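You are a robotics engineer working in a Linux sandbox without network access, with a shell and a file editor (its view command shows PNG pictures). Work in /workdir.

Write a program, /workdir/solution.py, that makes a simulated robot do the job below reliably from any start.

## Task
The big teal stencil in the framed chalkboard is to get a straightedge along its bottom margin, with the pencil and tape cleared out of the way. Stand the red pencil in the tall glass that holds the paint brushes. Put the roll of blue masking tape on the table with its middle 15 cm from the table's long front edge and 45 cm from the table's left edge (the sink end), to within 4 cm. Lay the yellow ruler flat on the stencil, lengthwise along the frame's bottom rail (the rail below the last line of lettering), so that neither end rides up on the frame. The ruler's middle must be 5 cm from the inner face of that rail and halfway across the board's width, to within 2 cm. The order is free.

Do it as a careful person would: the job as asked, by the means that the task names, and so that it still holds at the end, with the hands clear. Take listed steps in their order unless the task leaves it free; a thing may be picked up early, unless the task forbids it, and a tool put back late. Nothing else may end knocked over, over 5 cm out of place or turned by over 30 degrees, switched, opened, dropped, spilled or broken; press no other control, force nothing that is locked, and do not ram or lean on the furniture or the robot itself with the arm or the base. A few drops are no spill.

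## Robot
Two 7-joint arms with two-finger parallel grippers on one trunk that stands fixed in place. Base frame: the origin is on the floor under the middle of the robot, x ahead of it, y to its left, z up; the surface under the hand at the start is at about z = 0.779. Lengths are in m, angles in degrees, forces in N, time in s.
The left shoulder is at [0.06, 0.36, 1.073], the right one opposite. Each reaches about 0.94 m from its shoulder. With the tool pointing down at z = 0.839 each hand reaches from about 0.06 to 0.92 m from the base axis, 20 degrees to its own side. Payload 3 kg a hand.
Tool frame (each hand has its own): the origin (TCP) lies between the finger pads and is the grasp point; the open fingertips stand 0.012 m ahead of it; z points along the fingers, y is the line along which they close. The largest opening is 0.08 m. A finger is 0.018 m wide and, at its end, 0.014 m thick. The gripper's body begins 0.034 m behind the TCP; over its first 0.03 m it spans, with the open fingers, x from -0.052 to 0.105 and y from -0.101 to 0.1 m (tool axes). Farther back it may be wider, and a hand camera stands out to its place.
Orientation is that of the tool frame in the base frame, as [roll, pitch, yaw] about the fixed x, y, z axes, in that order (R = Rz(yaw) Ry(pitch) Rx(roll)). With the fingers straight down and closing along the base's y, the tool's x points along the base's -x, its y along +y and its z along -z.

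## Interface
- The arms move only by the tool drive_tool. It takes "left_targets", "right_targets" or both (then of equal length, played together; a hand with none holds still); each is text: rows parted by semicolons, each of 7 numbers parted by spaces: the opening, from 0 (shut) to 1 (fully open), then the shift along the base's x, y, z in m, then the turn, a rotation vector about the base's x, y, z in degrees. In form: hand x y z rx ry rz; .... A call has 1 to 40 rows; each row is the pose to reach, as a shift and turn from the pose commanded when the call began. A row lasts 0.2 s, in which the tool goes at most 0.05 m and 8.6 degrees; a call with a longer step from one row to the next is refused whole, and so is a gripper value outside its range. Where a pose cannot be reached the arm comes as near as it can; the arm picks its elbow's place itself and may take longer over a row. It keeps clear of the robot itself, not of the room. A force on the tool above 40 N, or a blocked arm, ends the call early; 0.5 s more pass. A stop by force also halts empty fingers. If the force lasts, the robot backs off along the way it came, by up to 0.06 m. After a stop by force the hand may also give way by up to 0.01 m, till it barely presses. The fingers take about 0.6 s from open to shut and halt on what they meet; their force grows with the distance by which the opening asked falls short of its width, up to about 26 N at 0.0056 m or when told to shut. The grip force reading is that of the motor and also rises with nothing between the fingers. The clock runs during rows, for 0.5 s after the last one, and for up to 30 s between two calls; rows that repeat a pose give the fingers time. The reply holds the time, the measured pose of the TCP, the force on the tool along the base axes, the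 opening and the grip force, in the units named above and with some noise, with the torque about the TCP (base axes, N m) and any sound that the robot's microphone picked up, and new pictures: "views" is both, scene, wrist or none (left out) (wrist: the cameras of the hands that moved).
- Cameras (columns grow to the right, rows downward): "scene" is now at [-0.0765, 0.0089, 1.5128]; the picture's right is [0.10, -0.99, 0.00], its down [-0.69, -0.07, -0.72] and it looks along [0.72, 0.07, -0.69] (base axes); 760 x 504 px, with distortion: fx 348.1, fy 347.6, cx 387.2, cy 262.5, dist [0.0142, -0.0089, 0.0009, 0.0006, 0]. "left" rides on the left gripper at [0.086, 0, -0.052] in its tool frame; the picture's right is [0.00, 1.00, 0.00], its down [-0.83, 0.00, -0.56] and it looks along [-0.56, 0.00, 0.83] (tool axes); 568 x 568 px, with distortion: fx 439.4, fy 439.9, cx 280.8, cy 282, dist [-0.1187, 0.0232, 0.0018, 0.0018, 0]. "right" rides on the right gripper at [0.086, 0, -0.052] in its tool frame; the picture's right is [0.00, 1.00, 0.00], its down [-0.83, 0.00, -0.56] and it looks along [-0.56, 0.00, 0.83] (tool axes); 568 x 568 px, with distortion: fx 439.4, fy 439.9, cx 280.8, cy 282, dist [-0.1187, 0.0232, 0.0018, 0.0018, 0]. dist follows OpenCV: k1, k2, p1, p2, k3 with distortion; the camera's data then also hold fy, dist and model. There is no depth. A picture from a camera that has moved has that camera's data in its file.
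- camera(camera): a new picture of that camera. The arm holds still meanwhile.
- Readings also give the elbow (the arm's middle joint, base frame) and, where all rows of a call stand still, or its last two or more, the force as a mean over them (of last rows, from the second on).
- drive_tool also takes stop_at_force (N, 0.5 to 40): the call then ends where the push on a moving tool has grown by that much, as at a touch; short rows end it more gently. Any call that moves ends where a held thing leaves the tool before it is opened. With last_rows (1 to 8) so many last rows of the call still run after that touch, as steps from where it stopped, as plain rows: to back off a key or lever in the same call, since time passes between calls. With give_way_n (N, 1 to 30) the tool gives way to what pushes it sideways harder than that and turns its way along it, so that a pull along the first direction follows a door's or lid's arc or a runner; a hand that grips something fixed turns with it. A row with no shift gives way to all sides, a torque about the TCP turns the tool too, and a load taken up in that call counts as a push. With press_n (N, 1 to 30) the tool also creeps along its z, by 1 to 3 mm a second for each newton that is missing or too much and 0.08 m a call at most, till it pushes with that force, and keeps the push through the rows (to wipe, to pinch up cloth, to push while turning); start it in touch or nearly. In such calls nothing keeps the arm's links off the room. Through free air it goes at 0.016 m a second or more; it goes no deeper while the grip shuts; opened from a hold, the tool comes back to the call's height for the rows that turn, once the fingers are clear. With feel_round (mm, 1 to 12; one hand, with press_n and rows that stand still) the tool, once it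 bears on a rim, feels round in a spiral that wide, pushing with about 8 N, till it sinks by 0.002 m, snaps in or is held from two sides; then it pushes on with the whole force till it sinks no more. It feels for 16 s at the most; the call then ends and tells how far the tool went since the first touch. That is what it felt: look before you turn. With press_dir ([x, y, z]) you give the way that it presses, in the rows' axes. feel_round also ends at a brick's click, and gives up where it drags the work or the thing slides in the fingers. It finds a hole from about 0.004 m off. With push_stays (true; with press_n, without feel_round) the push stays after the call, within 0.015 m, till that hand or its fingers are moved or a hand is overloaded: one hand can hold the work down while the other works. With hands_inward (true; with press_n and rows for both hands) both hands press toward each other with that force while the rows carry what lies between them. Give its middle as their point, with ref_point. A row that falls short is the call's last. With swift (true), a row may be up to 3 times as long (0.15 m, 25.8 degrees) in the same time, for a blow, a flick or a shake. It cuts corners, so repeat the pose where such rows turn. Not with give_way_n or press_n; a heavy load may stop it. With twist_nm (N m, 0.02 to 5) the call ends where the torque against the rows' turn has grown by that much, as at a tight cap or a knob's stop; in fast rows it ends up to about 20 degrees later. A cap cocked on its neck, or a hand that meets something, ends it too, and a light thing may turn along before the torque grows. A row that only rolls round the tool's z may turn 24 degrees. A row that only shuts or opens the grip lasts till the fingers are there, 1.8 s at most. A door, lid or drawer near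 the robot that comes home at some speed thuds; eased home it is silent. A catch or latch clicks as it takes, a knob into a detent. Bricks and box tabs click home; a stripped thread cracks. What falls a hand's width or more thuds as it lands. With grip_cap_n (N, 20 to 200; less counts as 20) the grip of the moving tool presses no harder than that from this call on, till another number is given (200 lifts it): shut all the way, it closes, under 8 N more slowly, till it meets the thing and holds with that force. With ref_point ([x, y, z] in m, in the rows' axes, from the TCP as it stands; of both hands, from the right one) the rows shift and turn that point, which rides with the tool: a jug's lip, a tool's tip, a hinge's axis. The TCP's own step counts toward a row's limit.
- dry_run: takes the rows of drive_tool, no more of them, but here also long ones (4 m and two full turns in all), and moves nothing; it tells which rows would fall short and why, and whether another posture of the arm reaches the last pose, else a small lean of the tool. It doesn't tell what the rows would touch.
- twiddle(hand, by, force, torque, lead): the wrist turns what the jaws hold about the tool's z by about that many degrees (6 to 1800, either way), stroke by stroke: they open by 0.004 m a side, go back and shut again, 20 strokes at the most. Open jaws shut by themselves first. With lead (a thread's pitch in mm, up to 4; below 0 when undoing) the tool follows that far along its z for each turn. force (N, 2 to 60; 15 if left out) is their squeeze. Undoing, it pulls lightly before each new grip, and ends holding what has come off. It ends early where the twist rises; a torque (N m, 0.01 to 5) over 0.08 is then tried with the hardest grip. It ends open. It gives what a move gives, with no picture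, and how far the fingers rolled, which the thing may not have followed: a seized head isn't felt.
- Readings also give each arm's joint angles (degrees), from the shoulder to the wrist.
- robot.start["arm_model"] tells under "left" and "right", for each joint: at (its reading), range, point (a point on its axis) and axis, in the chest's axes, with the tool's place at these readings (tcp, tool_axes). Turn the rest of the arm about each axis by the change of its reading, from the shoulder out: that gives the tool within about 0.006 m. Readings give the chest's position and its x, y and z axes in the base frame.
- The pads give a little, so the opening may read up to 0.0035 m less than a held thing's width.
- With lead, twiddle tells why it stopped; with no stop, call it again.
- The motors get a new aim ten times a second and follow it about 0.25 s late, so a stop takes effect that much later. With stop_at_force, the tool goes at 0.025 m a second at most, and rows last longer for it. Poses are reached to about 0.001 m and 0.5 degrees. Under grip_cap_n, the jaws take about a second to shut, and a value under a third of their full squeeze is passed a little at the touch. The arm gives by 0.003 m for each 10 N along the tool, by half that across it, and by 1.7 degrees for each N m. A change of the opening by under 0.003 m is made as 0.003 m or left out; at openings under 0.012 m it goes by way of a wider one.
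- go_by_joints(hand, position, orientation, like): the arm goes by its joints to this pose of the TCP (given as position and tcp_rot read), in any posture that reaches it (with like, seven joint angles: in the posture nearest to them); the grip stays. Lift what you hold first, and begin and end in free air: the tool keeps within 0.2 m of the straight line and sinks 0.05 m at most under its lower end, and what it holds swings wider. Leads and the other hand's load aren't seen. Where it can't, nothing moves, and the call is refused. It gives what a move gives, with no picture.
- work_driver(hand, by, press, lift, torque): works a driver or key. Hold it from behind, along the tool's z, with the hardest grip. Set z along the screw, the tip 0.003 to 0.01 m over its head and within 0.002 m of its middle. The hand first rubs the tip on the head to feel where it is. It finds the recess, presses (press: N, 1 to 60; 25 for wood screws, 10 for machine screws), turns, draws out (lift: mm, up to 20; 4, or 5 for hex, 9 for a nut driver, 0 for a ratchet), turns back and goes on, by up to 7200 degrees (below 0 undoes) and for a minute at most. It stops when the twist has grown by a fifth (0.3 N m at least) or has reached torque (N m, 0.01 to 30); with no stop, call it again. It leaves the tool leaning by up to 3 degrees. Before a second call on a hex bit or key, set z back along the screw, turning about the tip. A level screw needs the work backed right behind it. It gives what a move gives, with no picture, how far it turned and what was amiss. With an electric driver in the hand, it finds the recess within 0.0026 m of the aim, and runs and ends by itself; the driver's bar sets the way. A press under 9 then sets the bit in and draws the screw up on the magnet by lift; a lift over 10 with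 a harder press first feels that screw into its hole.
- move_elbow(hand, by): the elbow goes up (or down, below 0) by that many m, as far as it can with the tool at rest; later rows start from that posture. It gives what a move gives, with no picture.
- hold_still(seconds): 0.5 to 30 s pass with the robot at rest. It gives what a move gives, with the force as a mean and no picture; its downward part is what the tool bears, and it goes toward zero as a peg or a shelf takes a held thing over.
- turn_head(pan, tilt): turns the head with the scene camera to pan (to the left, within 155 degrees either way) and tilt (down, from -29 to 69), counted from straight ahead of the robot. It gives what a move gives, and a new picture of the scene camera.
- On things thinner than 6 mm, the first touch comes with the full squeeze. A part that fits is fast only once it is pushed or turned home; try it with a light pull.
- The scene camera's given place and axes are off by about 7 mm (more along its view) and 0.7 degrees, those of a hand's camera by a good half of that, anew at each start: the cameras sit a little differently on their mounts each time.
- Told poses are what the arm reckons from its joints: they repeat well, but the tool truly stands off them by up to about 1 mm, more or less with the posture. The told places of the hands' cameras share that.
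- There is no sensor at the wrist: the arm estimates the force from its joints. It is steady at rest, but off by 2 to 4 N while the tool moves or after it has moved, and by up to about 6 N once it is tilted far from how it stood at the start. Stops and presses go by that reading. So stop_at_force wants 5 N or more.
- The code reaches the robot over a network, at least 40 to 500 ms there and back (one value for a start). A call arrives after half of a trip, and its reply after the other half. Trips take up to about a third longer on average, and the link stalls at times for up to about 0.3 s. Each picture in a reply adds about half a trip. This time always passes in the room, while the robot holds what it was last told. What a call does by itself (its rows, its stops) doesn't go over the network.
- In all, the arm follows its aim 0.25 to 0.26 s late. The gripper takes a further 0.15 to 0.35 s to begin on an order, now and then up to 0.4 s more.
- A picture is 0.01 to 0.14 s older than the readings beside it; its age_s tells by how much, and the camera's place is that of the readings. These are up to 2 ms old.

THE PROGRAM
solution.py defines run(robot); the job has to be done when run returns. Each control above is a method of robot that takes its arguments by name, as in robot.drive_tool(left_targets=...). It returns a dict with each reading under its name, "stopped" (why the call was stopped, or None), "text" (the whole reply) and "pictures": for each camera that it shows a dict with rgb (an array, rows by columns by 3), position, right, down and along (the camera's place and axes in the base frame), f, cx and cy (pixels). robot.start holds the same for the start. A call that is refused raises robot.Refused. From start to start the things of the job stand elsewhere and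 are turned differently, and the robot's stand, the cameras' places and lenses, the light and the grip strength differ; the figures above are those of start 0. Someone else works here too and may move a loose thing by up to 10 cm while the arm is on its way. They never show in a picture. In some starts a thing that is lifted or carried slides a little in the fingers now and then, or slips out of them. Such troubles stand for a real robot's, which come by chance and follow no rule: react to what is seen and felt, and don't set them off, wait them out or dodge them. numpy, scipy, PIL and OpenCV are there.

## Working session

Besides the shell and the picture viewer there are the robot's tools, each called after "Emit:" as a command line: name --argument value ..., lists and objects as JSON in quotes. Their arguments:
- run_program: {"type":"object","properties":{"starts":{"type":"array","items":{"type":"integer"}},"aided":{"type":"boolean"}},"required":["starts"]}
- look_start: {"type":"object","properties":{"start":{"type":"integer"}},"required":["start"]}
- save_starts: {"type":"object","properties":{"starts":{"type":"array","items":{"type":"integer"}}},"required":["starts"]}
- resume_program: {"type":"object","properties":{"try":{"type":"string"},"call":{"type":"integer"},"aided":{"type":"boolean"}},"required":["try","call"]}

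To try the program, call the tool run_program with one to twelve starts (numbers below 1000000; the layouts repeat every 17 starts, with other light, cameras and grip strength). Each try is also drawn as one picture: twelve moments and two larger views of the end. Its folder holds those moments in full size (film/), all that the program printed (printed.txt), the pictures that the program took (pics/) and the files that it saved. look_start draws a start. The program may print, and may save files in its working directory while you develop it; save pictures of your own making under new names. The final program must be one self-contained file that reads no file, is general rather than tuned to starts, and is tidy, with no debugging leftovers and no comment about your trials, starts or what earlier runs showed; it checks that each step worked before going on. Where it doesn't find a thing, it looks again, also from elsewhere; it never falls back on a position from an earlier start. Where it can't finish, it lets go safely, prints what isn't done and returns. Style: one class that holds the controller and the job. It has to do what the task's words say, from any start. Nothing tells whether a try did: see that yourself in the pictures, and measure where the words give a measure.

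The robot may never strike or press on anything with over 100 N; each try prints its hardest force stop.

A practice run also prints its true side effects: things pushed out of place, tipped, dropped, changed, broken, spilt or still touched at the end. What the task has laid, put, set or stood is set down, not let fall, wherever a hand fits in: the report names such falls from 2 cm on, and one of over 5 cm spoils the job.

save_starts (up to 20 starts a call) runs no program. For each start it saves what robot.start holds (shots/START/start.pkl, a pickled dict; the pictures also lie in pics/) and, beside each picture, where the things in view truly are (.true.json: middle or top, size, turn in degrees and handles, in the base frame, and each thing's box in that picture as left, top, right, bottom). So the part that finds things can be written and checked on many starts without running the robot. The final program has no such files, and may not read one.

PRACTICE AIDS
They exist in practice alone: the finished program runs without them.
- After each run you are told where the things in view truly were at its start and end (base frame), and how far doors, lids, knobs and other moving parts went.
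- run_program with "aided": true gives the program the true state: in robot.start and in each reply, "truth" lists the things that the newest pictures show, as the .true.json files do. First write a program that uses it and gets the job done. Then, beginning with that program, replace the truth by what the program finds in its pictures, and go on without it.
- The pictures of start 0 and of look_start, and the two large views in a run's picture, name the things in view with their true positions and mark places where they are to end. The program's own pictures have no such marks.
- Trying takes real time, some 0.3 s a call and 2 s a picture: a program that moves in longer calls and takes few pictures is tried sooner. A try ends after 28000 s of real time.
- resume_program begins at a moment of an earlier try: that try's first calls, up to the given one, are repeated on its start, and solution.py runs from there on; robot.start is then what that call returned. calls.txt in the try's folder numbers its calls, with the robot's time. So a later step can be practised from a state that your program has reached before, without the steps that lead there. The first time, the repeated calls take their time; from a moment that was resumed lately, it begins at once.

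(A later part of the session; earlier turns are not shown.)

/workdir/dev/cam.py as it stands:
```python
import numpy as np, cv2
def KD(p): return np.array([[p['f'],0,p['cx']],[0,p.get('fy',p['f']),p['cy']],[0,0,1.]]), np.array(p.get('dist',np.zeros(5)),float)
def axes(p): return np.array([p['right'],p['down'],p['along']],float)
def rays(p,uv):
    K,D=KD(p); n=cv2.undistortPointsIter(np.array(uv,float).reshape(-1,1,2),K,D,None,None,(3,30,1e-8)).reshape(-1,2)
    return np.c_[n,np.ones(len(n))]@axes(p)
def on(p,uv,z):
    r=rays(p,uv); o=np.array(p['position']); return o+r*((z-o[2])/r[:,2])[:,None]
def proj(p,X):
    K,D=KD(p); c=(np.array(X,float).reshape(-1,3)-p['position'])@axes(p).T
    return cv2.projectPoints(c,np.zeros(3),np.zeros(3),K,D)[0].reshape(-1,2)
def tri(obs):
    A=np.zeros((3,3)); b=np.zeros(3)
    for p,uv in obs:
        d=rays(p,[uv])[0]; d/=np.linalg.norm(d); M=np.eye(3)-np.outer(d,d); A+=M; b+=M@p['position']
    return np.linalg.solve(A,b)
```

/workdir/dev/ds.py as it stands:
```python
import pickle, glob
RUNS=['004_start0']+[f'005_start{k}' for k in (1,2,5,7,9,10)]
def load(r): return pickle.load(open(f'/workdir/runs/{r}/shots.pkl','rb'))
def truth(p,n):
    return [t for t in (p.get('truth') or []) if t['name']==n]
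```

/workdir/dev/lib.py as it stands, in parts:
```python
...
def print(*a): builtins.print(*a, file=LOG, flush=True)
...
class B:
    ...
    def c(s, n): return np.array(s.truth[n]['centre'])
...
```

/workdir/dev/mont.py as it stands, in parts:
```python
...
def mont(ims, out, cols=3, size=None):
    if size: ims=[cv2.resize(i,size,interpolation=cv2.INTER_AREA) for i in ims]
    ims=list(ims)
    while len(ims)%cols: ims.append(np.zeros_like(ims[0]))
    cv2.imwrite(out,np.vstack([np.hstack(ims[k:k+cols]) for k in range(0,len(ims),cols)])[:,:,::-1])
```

View /workdir/dev/a.png

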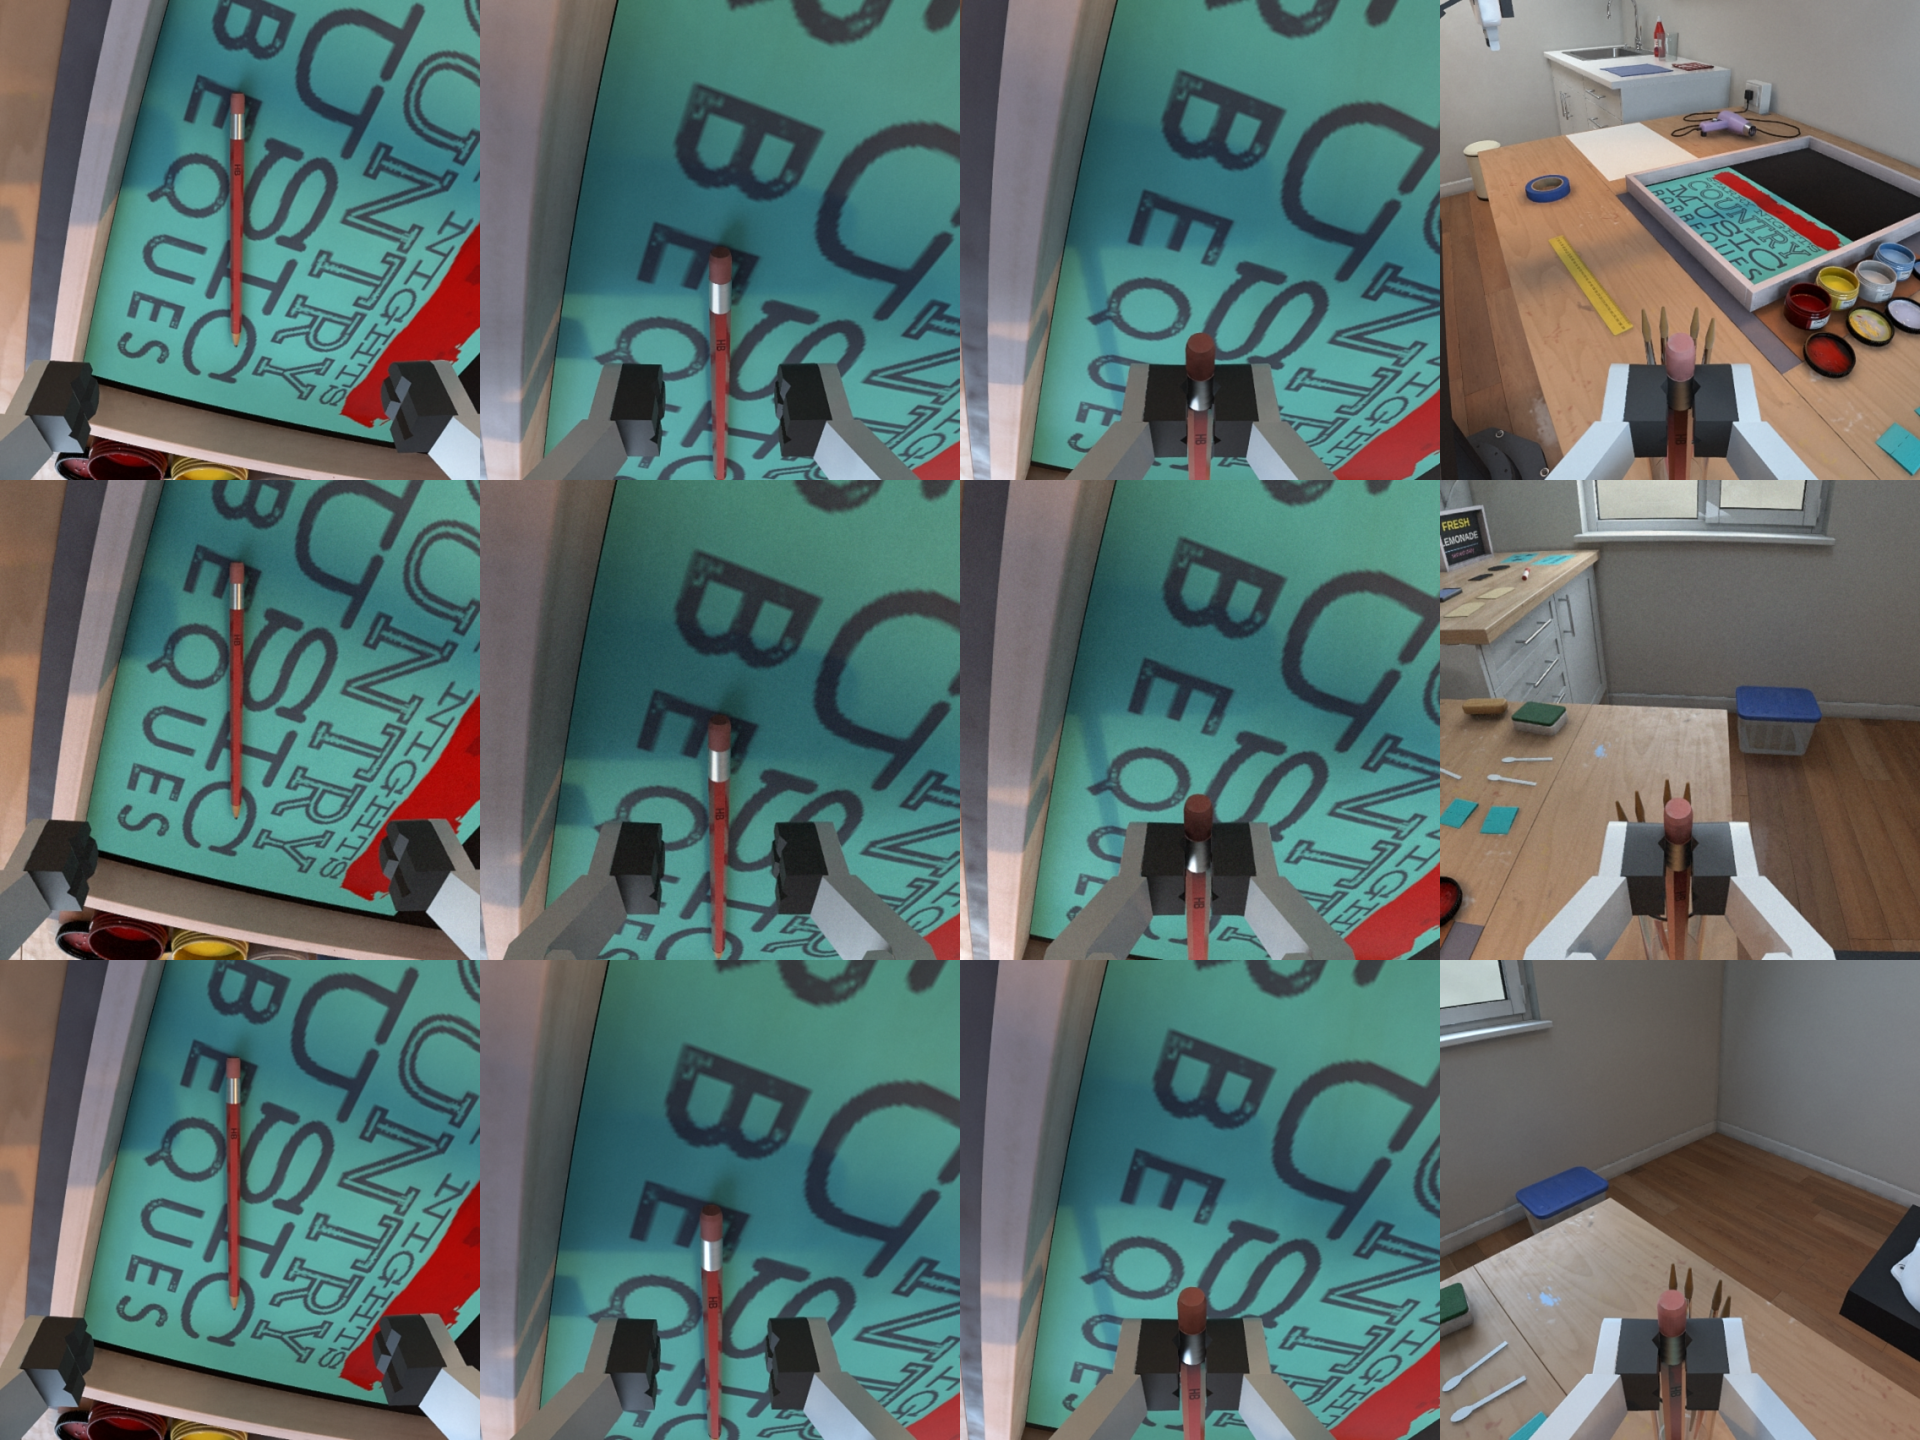

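View /workdir/dev/b.png

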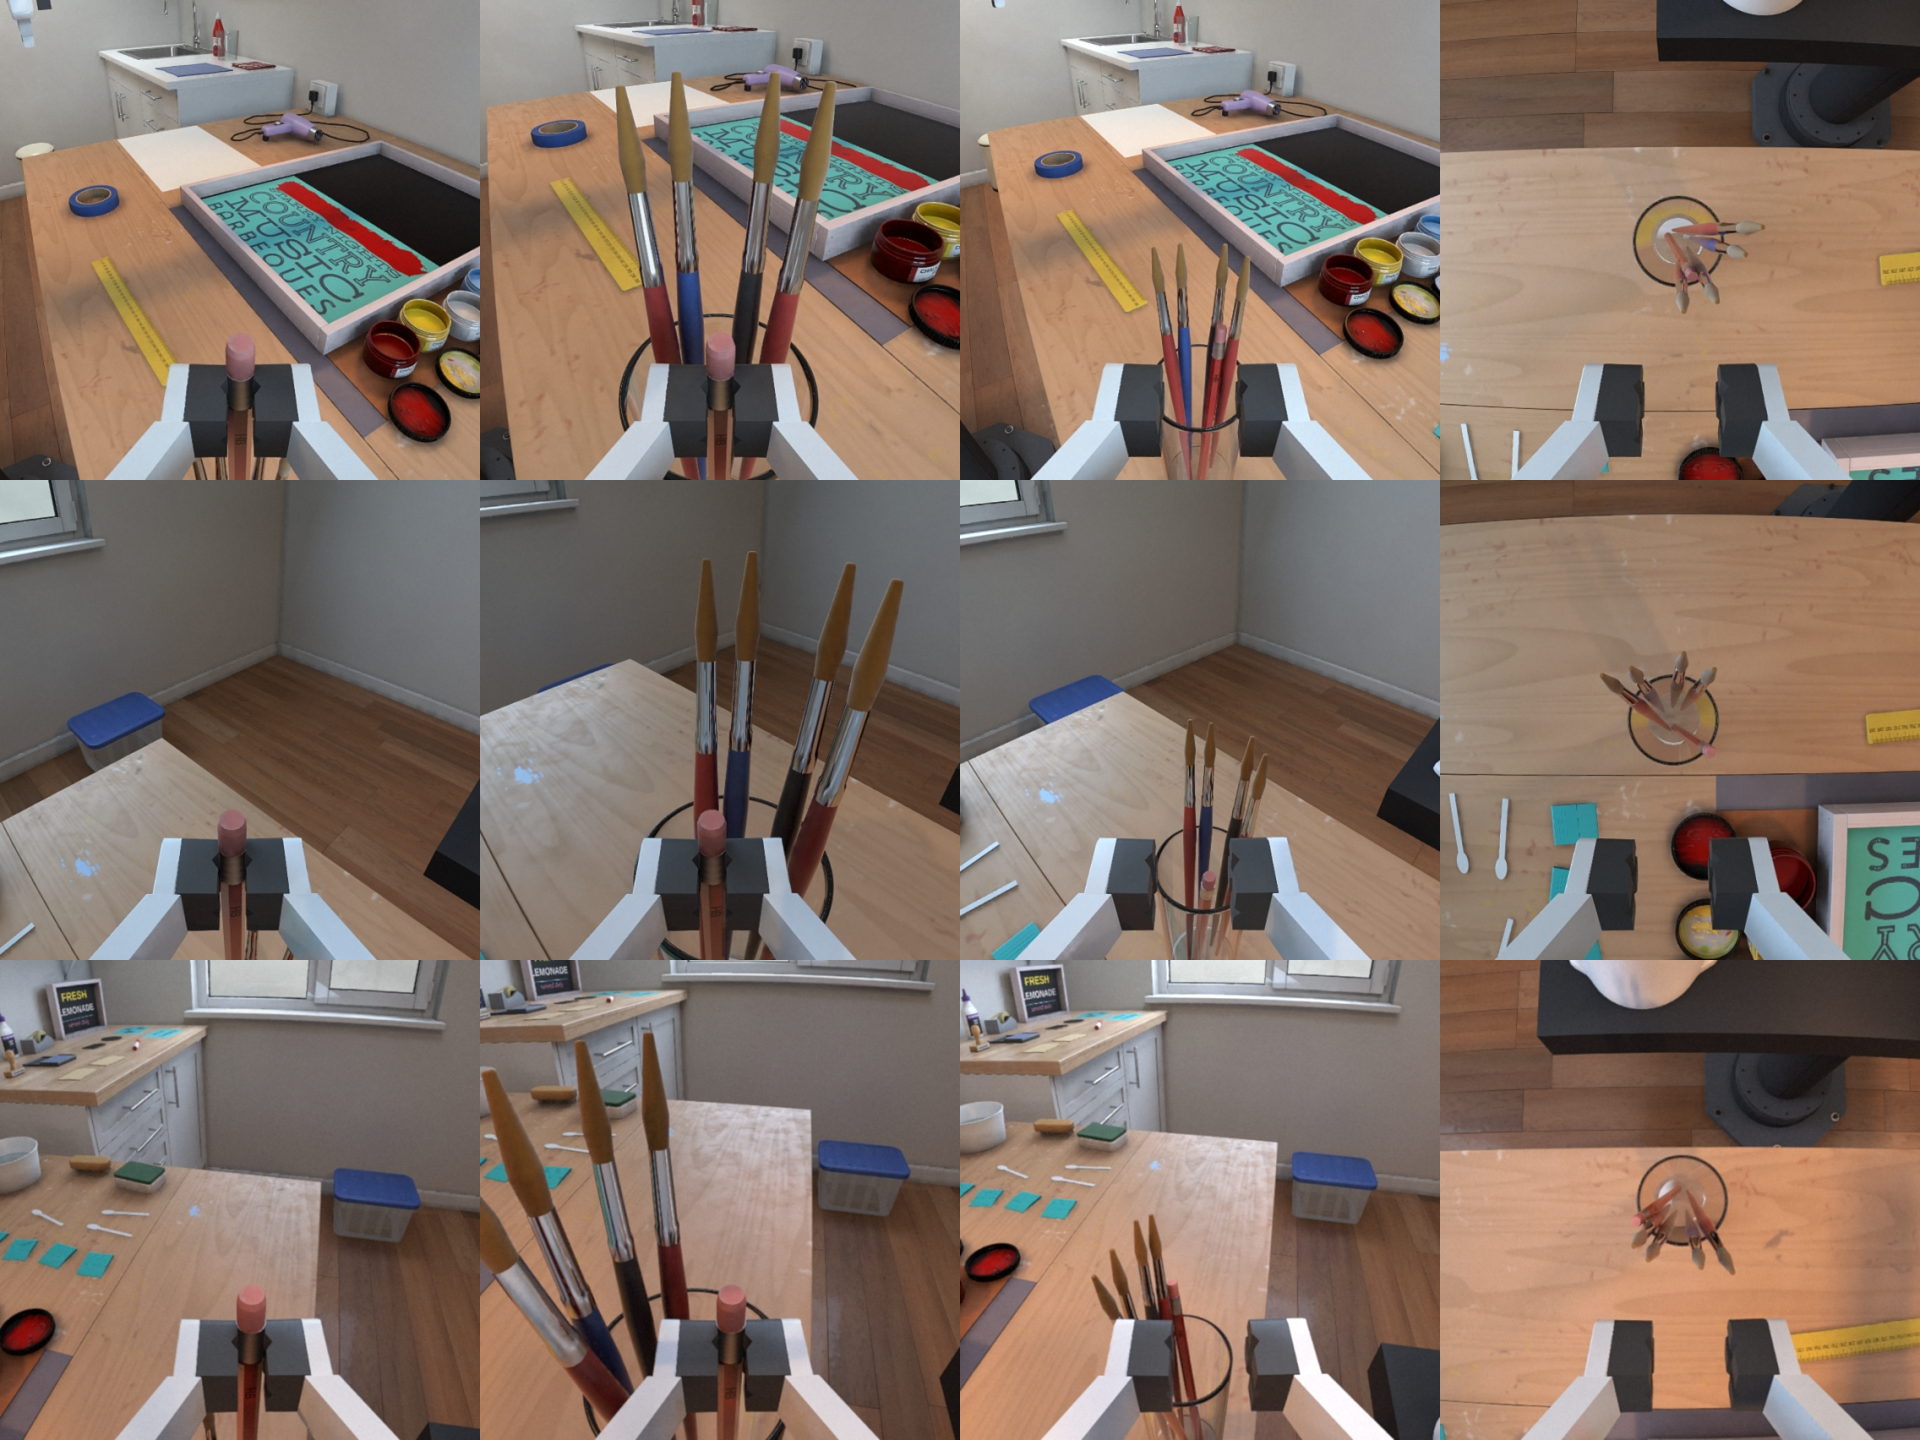

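```bash
cd /workdir && ls runs/005_start1 && for s in 1 7 9; do echo == $s; grep -E "rel|MOVED|SOUND|left the" runs/005_start$s/log.txt | sed -E 's/err [0-9.]+//; s/F \[[^]]*\]//; s/\[ *-?[0-9]+( +-?[0-9]+){6}\]//' | cut -c1-190; done
```

```text
calls.txt
film
film.png
log.txt
pics
printed.txt
shots.pkl
solution.py
== 1
19.3 l [0.6499 0.0226 0.859 ]    w 0.0189 31.2  | rel [-0.      0.0474  0.0038] yaw -91.0 tilt 0 z [0.843, 0.868]
22.7 l [0.3595 0.2531 0.8608]    w 0.0189 31.1  | rel [-0.0003  0.0469  0.0036] yaw -91.0 tilt 1 z [0.844, 0.87]
24.2 l [0.3603 0.2529 0.8043]    w 0.0189 30.5  | rel [-0.0006  0.0471  0.0041] yaw -91.0 tilt 1 z [0.787, 0.814]
26.5 l [0.361  0.2535 0.7948]  stopped in row 9 (left hand): TOUCH; the c  w 0.0189 31.2  | rel [-0.      0.0465  0.003 ] yaw -91.0 tilt 0 z [0.779, 0.804]
28.4 l [0.3598 0.2533 0.7949]    w 0.0448 0.0  | rel [-0.0011  0.0467  0.0037] yaw -91.0 tilt 0 z [0.779, 0.804]
52.8 r [ 0.607  -0.0551  0.8587]    w 0.0067 18.4  | rel [-0.0689 -0.0005  0.0096] yaw -70.0 tilt 13 z [0.844, 0.854]
55.4 r [ 0.607  -0.0553  1.1505]    w 0.0067 18.7  | rel [-0.069   0.0005  0.0094] yaw -70.0 tilt 13 z [1.136, 1.145]
57.2 r [ 0.5463 -0.0771  1.1614]  stopped in row 4 (right hand): the held thing left the tool; the commanded pose is now the  w 0.0 21.1  | rel [-0.1308 -0.0101  0.3699] yaw 105.0 tilt 112 z
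63.2 r [ 0.3522 -0.1442  1.1995]    w 0.0 21.5  | rel [-0.0192 -0.2468  0.4257] yaw 105.0 tilt 111 z [0.787, 0.798]
66.2 r [ 0.3358 -0.0973  1.2208]    w 0.0 21.9  | rel [-0.4288 -0.2456  0.1768] yaw 105.0 tilt 111 z [0.787, 0.798]
68.1 r [ 0.3356 -0.097   1.1294]    w 0.0 21.7  | rel [-0.3374 -0.2457  0.1771] yaw 105.0 tilt 111 z [0.787, 0.798]
69.7 r [ 0.3696 -0.1914  1.11  ]    w 0.0 21.5  | rel [-0.318  -0.2446  0.0772] yaw 105.0 tilt 111 z [0.787, 0.798]
74.0 r [ 0.3691 -0.191   1.0301]    w 0.0 21.6  | rel [-0.2381 -0.245   0.0778] yaw 105.0 tilt 111 z [0.787, 0.798]
77.7 r [ 0.3686 -0.1912  0.9602]    w 0.0 21.7  | rel [-0.1682 -0.2456  0.0773] yaw 105.0 tilt 111 z [0.787, 0.798]
80.3 r [ 0.3693 -0.1918  0.9424]    w 0.0 21.6  | rel [-0.1504 -0.2452  0.0765] yaw 105.0 tilt 111 z [0.787, 0.798]
82.6 r [ 0.3693 -0.1918  0.9419]    w 0.02 0.1  | rel [-0.1499 -0.245   0.077 ] yaw 105.0 tilt 111 z [0.787, 0.798]
84.4 r [ 0.3524 -0.1437  0.9451]    w 0.02 0.2  | rel [-0.1531 -0.2452  0.1275] yaw 105.0 tilt 111 z [0.787, 0.798]
!!! MOVED ruler [0.251, -0.029, 0.78] -85.0 -> [0.252, -0.023, 0.781] -85.0 t 107.7
!!! MOVED ruler [0.252, -0.023, 0.781] -85.0 -> [0.259, 0.011, 0.78] -85.0 t 107.7
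!!! MOVED ruler [0.259, 0.011, 0.78] -85.0 -> [0.267, 0.055, 0.78] -85.0 t 111.4
125.2 l [0.2672 0.0549 0.87  ]    w 0.0329 30.3  | rel [-0.001   0.0007  0.011 ] yaw -85.0 tilt 0 z [0.858, 0.861]
128.6 l [ 0.6052 -0.0498  0.8699]    w 0.0329 31.0  | rel [-0.0002  0.0008  0.0109] yaw -90.0 tilt 0 z [0.857, 0.861]
130.2 l [ 0.6051 -0.0494  0.8102]    w 0.0329 30.8  | rel [-0.0006  0.0009  0.0112] yaw -90.0 tilt 0 z [0.797, 0.802]
131.9 l [ 0.6057 -0.0501  0.8061]  stopped in row 5 (left hand): TOUCH; the c  w 0.0329 30.4  | rel [0.0001 0.0003 0.0111] yaw -90.0 tilt 2 z [0.789, 0.802]
133.7 l [ 0.6053 -0.0497  0.8061]    w 0.0459 0.0  | rel [-0.0003  0.0007  0.0111] yaw -90.0 tilt 2 z [0.789, 0.802]
== 7
18.0 l [ 0.6997 -0.0273  0.8592]    w 0.0189 23.2  | rel [-0.0001  0.0463  0.0054] yaw -91.0 tilt 0 z [0.842, 0.867]
21.5 l [0.4099 0.2031 0.8606]    w 0.0189 23.3  | rel [0.0001 0.0469 0.0048] yaw -91.0 tilt 0 z [0.843, 0.868]
22.9 l [0.4104 0.2028 0.8044]    w 0.0189 22.7  | rel [-0.0004  0.0462  0.0046] yaw -91.0 tilt 0 z [0.787, 0.812]
25.0 l [0.4115 0.2028 0.7962]  stopped in row 7 (left hand): TOUCH; the c  w 0.0189 23.1  | rel [-0.0004  0.0472  0.0044] yaw -91.0 tilt 0 z [0.779, 0.804]
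26.8 l [0.4105 0.2026 0.7961]    w 0.0448 0.0  | rel [-0.0003  0.0474  0.0053] yaw -91.0 tilt 0 z [0.779, 0.804]
52.1 r [ 0.6572 -0.1054  0.8595]    w 0.0067 22.9  | rel [-0.0698 -0.      0.0094] yaw -70.0 tilt 13 z [0.845, 0.854]
54.6 r [ 0.6572 -0.1054  1.1507]    w 0.0067 23.3  | rel [-0.0698 -0.      0.0096] yaw -70.0 tilt 13 z [1.136, 1.146]
59.0 r [ 0.3182 -0.3885  1.1993]    w 0.0067 22.6  | rel [-0.0694 -0.0003  0.0102] yaw 12.0 tilt 14 z [1.184, 1.194]
62.6 r [ 0.3185 -0.3905  1.1999]    w 0.0067 23.0  | rel [-0.0699 -0.0003  0.0118] yaw 94.0 tilt 27 z [1.129, 1.202]
65.7 r [ 0.3138 -0.3386  1.221 ]    w 0.0067 23.3  | rel [-0.07    0.0005  0.0155] yaw -82.0 tilt 95 z [1.065, 1.237]
67.5 r [ 0.3137 -0.3398  1.1292]    w 0.0067 22.8  | rel [-0.0702  0.0004  0.0164] yaw -82.0 tilt 95 z [0.973, 1.145]
69.2 r [ 0.3223 -0.4401  1.1096]    w 0.0067 22.8  | rel [-0.0696 -0.0003  0.016 ] yaw -83.0 tilt 95 z [0.954, 1.126]
73.4 r [ 0.3216 -0.4395  1.0305]    w 0.0067 22.6  | rel [-0.0695  0.0001  0.0155] yaw -83.0 tilt 95 z [0.874, 1.047]
77.1 r [ 0.3225 -0.4386  0.9599]    w 0.0067 22.9  | rel [-0.0699  0.      0.0164] yaw -83.0 tilt 95 z [0.804, 0.976]
79.3 r [ 0.3221 -0.4389  0.9487]  stopped in row 8 (right hand): TOUCH; the   w 0.0067 22.7  | rel [-0.0697  0.0005  0.0151] yaw -83.0 tilt 95 z [0.793, 0.965]
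81.4 r [ 0.3221 -0.4389  0.9487]    w 0.0198 0.1  | rel [-0.0707 -0.0032  0.0064] yaw -96.0 tilt 100 z [0.792, 0.963]
83.0 r [ 0.318  -0.3896  0.9514]    w 0.0198 0.0  | rel [-0.0734 -0.0023  0.0558] yaw -93.0 tilt 100 z [0.792, 0.963]
!!! MOVED ruler [0.365, -0.119, 0.78] -85.0 -> [0.396, -0.114, 0.78] -85.0 t 105.3
!!! MOVED ruler [0.396, -0.114, 0.78] -85.0 -> [0.421, -0.111, 0.78] -84.0 t 105.3
!!! MOVED ruler [0.421, -0.111, 0.78] -84.0 -> [0.43, -0.109, 0.78] -84.0 t 109.0
123.1 l [ 0.4303 -0.1083  0.8544]  stopped in row 4 (left hand): the held thing left the tool; the commanded pose is now the   w 0.0 18.2  | rel [-0.0012  0.0067  0.0744] yaw -85.0 tilt 0 z 
125.5 l [ 0.6546 -0.1004  0.8705]    w 0.0 18.1  | rel [-0.0094 -0.2171  0.0916] yaw -85.0 tilt 0 z [0.779, 0.782]
127.2 l [ 0.655  -0.1     0.8103]    w 0.0 17.4  | rel [-0.0094 -0.2179  0.0307] yaw -85.0 tilt 0 z [0.779, 0.782]
129.5 l [ 0.6546 -0.0999  0.801 ]  stopped in row 8 (left hand): TOUCH; the c  w 0.0 18.3  | rel [-0.0095 -0.2175  0.0218] yaw -85.0 tilt 0 z [0.779, 0.782]
130.7 l [ 0.6545 -0.1004  0.8019]  stopped in row 1 (left hand): the force on the tool passed its limit at 95 N (the readings  w 0.033 0.0  | rel [-0.009  -0.2174  0.0223] yaw -85.0 tilt 0 z
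== 9
19.9 l [ 0.7503 -0.0268  0.8595]    w 0.0188 29.2  | rel [0.0001 0.0468 0.0035] yaw -90.0 tilt 0 z [0.844, 0.869]
23.4 l [0.4596 0.203  0.8602]    w 0.0188 29.1  | rel [0.0004 0.047  0.0032] yaw -90.0 tilt 0 z [0.844, 0.87]
24.9 l [0.4601 0.2025 0.8054]    w 0.0188 29.0  | rel [-0.0001  0.0465  0.0034] yaw -90.0 tilt 0 z [0.789, 0.815]
27.2 l [0.4604 0.2029 0.7946]  stopped in row 8 (left hand): TOUCH; the c  w 0.0188 28.5  | rel [0.0002 0.0471 0.0027] yaw -90.0 tilt 0 z [0.779, 0.804]
29.0 l [0.4604 0.2029 0.7946]    w 0.0448 0.0  | rel [0.0002 0.0471 0.0038] yaw -90.0 tilt 0 z [0.779, 0.804]
55.6 r [ 0.708  -0.1054  0.8595]    w 0.0068 23.9  | rel [-0.0686 -0.0006  0.0094] yaw -70.0 tilt 13 z [0.845, 0.855]
58.1 r [ 0.7079 -0.1054  1.1499]    w 0.0068 24.7  | rel [-0.0686 -0.0004  0.0098] yaw -70.0 tilt 13 z [1.136, 1.145]
62.4 r [ 0.597  -0.4686  1.2005]    w 0.0068 24.1  | rel [-0.0687 -0.0007  0.0105] yaw -12.0 tilt 16 z [1.183, 1.196]
65.2 r [ 0.5987 -0.4676  1.2001]    w 0.0068 25.1  | rel [-0.0688  0.0002  0.0109] yaw 46.0 tilt 26 z [1.131, 1.202]
68.3 r [ 0.6316 -0.4317  1.2199]    w 0.0068 24.1  | rel [-0.0688  0.0003  0.0123] yaw -136.0 tilt 92 z [1.065, 1.237]
70.2 r [ 0.632  -0.4331  1.1305]    w 0.0068 24.5  | rel [-0.0685 -0.0004  0.0122] yaw -132.0 tilt 92 z [0.976, 1.148]
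72.0 r [ 0.5634 -0.5037  1.1093]    w 0.0068 24.4  | rel [-0.0683  0.0002  0.012 ] yaw -134.0 tilt 92 z [0.955, 1.127]
76.3 r [ 0.5634 -0.504   1.0305]    w 0.0068 25.1  | rel [-0.0684 -0.0003  0.0127] yaw -135.0 tilt 92 z [0.876, 1.048]
80.0 r [ 0.5627 -0.5047  0.9592]    w 0.0068 24.4  | rel [-0.0691  0.0004  0.0124] yaw -136.0 tilt 92 z [0.804, 0.976]
82.4 r [ 0.5625 -0.504   0.9474]  stopped in row 9 (right hand): TOUCH; the   w 0.0068 24.6  | rel [-0.0684 -0.0002  0.0126] yaw -138.0 tilt 92 z [0.793, 0.965]
84.8 r [ 0.5625 -0.5039  0.9474]    w 0.0198 0.0  | rel [-0.0694  0.0038  0.0029] yaw -119.0 tilt 98 z [0.793, 0.964]
86.6 r [ 0.598  -0.4682  0.9506]    w 0.0198 0.0  | rel [-0.0723  0.005   0.0539] yaw -117.0 tilt 99 z [0.793, 0.964]
117.5 l [ 0.5429 -0.141   0.8705]    w 0.0329 29.0  | rel [-0.      0.0001  0.0115] yaw -85.0 tilt 0 z [0.858, 0.861]
119.7 l [ 0.7051 -0.0999  0.8705]    w 0.0329 28.9  | rel [-0.0001 -0.0001  0.0105] yaw -90.0 tilt 0 z [0.858, 0.861]
121.4 l [ 0.7047 -0.1001  0.8093]    w 0.0329 28.8  | rel [0.0001 0.0003 0.0113] yaw -90.0 tilt 0 z [0.797, 0.8]
123.5 l [ 0.7052 -0.1002  0.8009]  stopped in row 7 (left hand): TOUCH; the c  w 0.0329 29.1  | rel [0.0002 0.0008 0.0109] yaw -90.0 tilt 0 z [0.788, 0.792]
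125.3 l [ 0.7055 -0.1002  0.8017]    w 0.0458 0.1  | rel [-0.0018  0.0025  0.0117] yaw -90.0 tilt 0 z [0.789, 0.792]
```

```bash
cd /workdir && python - <<'E'
import json,glob,numpy as np
names=set()
for s in range(17):
    T={}
    br=[]
    for f in sorted(glob.glob(f'shots/{s}/pics/*.true.json')):
        d=json.load(open(f))['things']
        b=[t['centre'] for t in d if t['name']=='art brush']
        if len(b)>len(br): br=b
        for t in d: T[t['name']]=t
    names|=set(T)
    g=np.array(T['tall glass']['centre']) if 'tall glass' in T else np.full(3,np.nan); u=np.array(T['ruler']['centre']); st=np.array(T['screen transfer']['centre'])
    d=np.mean(br,0)-g if br else np.full(3,np.nan)
    print(s,'rail %.3f y %.2f'%(st[0]-.147,st[1]),'glass',g[:2],'free %4.0f'%np.degrees(np.arctan2(-d[1],-d[0])),'ruler',u[:2],T['ruler']['yaw'],'g-u',np.round(g-u,3)[:2],'g-goal',np.round(g[:2]-[st[0]-.092,st[1]],3))
print(names)
E
```

```text
0 rail 0.656 y -0.05 glass [ 0.413 -0.467] free -120 ruler [ 0.435 -0.083] -85.0 g-u [-0.022 -0.384] g-goal [-0.298 -0.417]
1 rail 0.556 y -0.05 glass [ 0.38 -0.21] free  129 ruler [ 0.251 -0.029] -85.0 g-u [ 0.129 -0.181] g-goal [-0.231 -0.16 ]
2 rail 0.556 y -0.05 glass [ 0.462 -0.461] free -176 ruler [ 0.246 -0.011] -85.0 g-u [ 0.216 -0.45 ] g-goal [-0.149 -0.411]
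3 rail 0.606 y -0.10 glass [ 0.424 -0.361] free   91 ruler [ 0.348 -0.059] -85.0 g-u [ 0.076 -0.302] g-goal [-0.237 -0.261]
4 rail 0.606 y -0.10 glass [ 0.436 -0.375] free -140 ruler [ 0.331 -0.079] -85.0 g-u [ 0.105 -0.296] g-goal [-0.225 -0.275]
5 rail 0.556 y -0.05 glass [ 0.247 -0.082] free  132 ruler [0.469 0.145] -85.0 g-u [-0.222 -0.227] g-goal [-0.364 -0.032]
6 rail 0.606 y -0.05 glass [ 0.44  -0.402] free   88 ruler [0.425 0.   ] -85.0 g-u [ 0.015 -0.402] g-goal [-0.221 -0.352]
7 rail 0.606 y -0.10 glass [ 0.33  -0.459] free  124 ruler [ 0.365 -0.119] -85.0 g-u [-0.035 -0.34 ] g-goal [-0.331 -0.359]
8 rail 0.556 y -0.05 glass [ 0.379 -0.371] free  132 ruler [0.306 0.054] -85.0 g-u [ 0.073 -0.425] g-goal [-0.232 -0.321]
9 rail 0.656 y -0.10 glass [ 0.544 -0.514] free   16 ruler [ 0.543 -0.141] -85.0 g-u [ 0.001 -0.373] g-goal [-0.167 -0.414]
10 rail 0.656 y -0.10 glass [ 0.368 -0.315] free  172 ruler [ 0.525 -0.061] -85.0 g-u [-0.157 -0.254] g-goal [-0.343 -0.215]
11 rail 0.606 y -0.10 glass [ 0.482 -0.442] free   85 ruler [ 0.308 -0.197] -85.0 g-u [ 0.174 -0.245] g-goal [-0.179 -0.342]
12 rail 0.606 y -0.05 glass [ 0.448 -0.348] free  -84 ruler [ 0.299 -0.146] -85.0 g-u [ 0.149 -0.202] g-goal [-0.213 -0.298]
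13 rail 0.606 y -0.05 glass [ 0.492 -0.301] free   59 ruler [0.293 0.068] -85.0 g-u [ 0.199 -0.369] g-goal [-0.169 -0.251]
14 rail 0.606 y -0.05 glass [ 0.429 -0.362] free -117 ruler [0.482 0.06 ] -85.0 g-u [-0.053 -0.422] g-goal [-0.232 -0.312]
15 rail 0.556 y -0.10 glass [ 0.327 -0.328] free   -3 ruler [0.403 0.008] -85.0 g-u [-0.076 -0.336] g-goal [-0.284 -0.228]
16 rail 0.606 y -0.10 glass [ 0.434 -0.498] free -173 ruler [ 0.318 -0.04 ] -85.0 g-u [ 0.116 -0.458] g-goal [-0.227 -0.398]
{'screen transfer', 'backing sheet', 'tall glass', 'ruler', 'art brush', 'red paste lid', 'red paste jar', 'wooden table leaf', 'pencil', 'yellow paste jar', 'masking tape'}
```

```bash
cd /workdir/dev && python -c "
from ds import *; from mont import *; from cam import *
S=[load(r) for r in RUNS]
ims=[]
for s in (S[0],S[2],S[4],S[5],S[6]):
  for k in ('level0s','level2s'):
    p=s[k]; t=p['tcp']['right'][0]; u,v=proj(p,t-[0,0,.1])[0].astype(int)
    im=cv2.copyMakeBorder(p['rgb'],150,150,150,150,0)[v+150-100:v+150+100,u+150-100:u+150+100]
    ims.append(cv2.resize(im,(380,380),interpolation=cv2.INTER_CUBIC))
mont(ims[::2]+ims[1::2],'a.png',5)
"; tail -12 ../runs/005_start5/log.txt | cut -c1-260
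```

```text
115.0 l [0.469  0.1452 0.8001] err 0.0004  F [-1.0, 0.2, 3.1] w 0.0597 0.0 [ 18  18   8 144  -9  18 -51] 
117.2 l [0.469  0.1455 0.7921] err 0.0121 stopped in row 7 (left hand): TOUCH; the c F [-2.3, 0.1, 2.0] w 0.0597 0.0 [ 18  20   8 144 -10  17 -50] 
118.2 l [0.469  0.1455 0.7921] err 0.0000  F [-2.2, -0.1, 2.0] w 0.0597 0.0 [ 18  20   8 144 -10  17 -51] 
119.1 l [0.469  0.1455 0.792 ] err 0.0005  F [-2.7, 0.5, 3.2] w 0.0597 0.0 [ 18  20   8 144 -10  17 -50] 
121.1 l [0.4686 0.1455 0.7916] err 0.0000  F [-2.2, -0.3, 5.1] w 0.0327 35.3 [ 18  20   8 144  -9  17 -51] 
122.6 l [0.4678 0.1455 0.8696] err 0.0009  F [-0.5, 0.3, 0.1] w 0.0327 34.7 [ 15   7  12 145  -3  28 -55] | rel [-0.0005  0.0001  0.0116] yaw -85.0 tilt 0 z [0.857, 0.86]
125.2 l [ 0.6059 -0.0503  0.8702] err 0.0010  F [-2.0, 1.9, 0.4] w 0.0327 34.2 [ 26  38  13  95 -11  49 -47] | rel [-0.0008  0.0001  0.0112] yaw -90.0 tilt 1 z [0.856, 0.862]
127.0 l [ 0.6057 -0.0498  0.8097] err 0.0006  F [-2.1, 1.9, 2.0] w 0.0327 35.2 [ 26  44  12  94 -12  43 -46] | rel [-0.0013 -0.0007  0.0117] yaw -90.0 tilt 0 z [0.796, 0.801]
129.4 l [ 0.6062 -0.0504  0.8013] err 0.0113 stopped in row 8 (left hand): TOUCH; the c F [-1.1, 2.0, 0.7] w 0.0327 34.9 [ 27  45  12  94 -12  42 -46] | rel [-0.0006 -0.0002  0.0113] yaw -90.0 tilt 0 z [0.788, 0.791]
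130.4 l [ 0.6063 -0.0508  0.802 ] err 0.0000 stopped in row 1 (left hand): the force on the tool passed its limit at 79 N (the readings F [-1.0, 0.6, 0.5] w 0.0347 0.1 [ 27  45  12  94 -12  42 -46] | rel [-0.0022 -0.0003  0.012 ] yaw -90.0 tilt 0 z [0.789, 0.7
132.1 l [ 0.606  -0.0507  1.0008] err 0.0009  F [-1.8, 0.3, 0.1] w 0.0459 0.0 [ 24  28  16  91  -8  62 -48] 
135.4 l [ 0.5182 -0.0503  1.1448] err 0.0012  F [-2.1, 1.4, -0.3] w 0.0459 0.0 [33 14  8 88  3 84 41] 
```

View /workdir/dev/a.png

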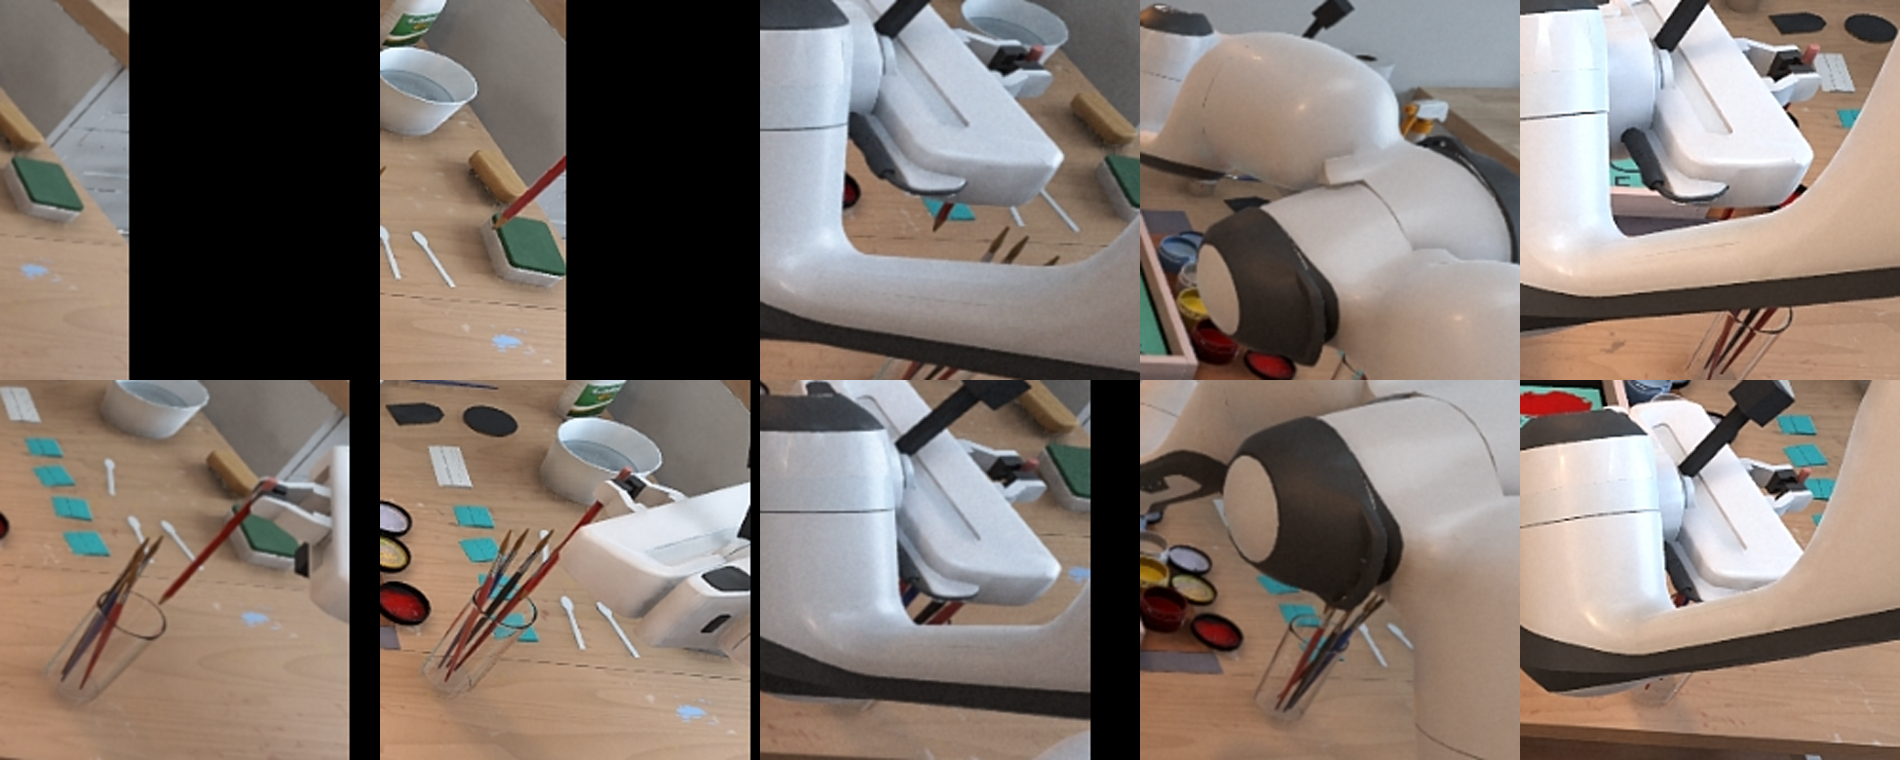

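```bash
cd /workdir/dev && cat > tv.py <<'E'
import numpy as np, cv2
from cam import *
def top(p,z,c,half,res):
    a=np.arange(-half,half+res/2,res); X,Y=np.meshgrid(c[0]+a,c[1]+a,indexing='ij')
    P=np.stack([X,Y,np.full_like(X,z)],-1)-p['position']; q=P@axes(p).T
    x=q[...,0]/q[...,2]; y=q[...,1]/q[...,2]; r2=x*x+y*y; k1,k2,p1,p2,k3=p['dist']
    f=1+r2*(k1+r2*(k2+r2*k3))
    u=p['f']*(x*f+2*p1*x*y+p2*(r2+2*x*x))+p['cx']; v=p['fy']*(y*f+p1*(r2+2*y*y)+2*p2*x*y)+p['cy']
    return cv2.remap(p['rgb'],u.astype('f4'),v.astype('f4'),cv2.INTER_LINEAR)
E
python -c "
from ds import *; from mont import *; from tv import *
S=[load(r) for r in RUNS]
ims=[top(s['corner'],.779,(.38,.58),.3,.0015)[::-1,::-1] for s in S]+[top(s['board'],.789,(.7,-.07),.3,.0015)[::-1,::-1] for s in S[:5]]
mont(ims,'a.png',4)
"
```

```text
(no output)
```

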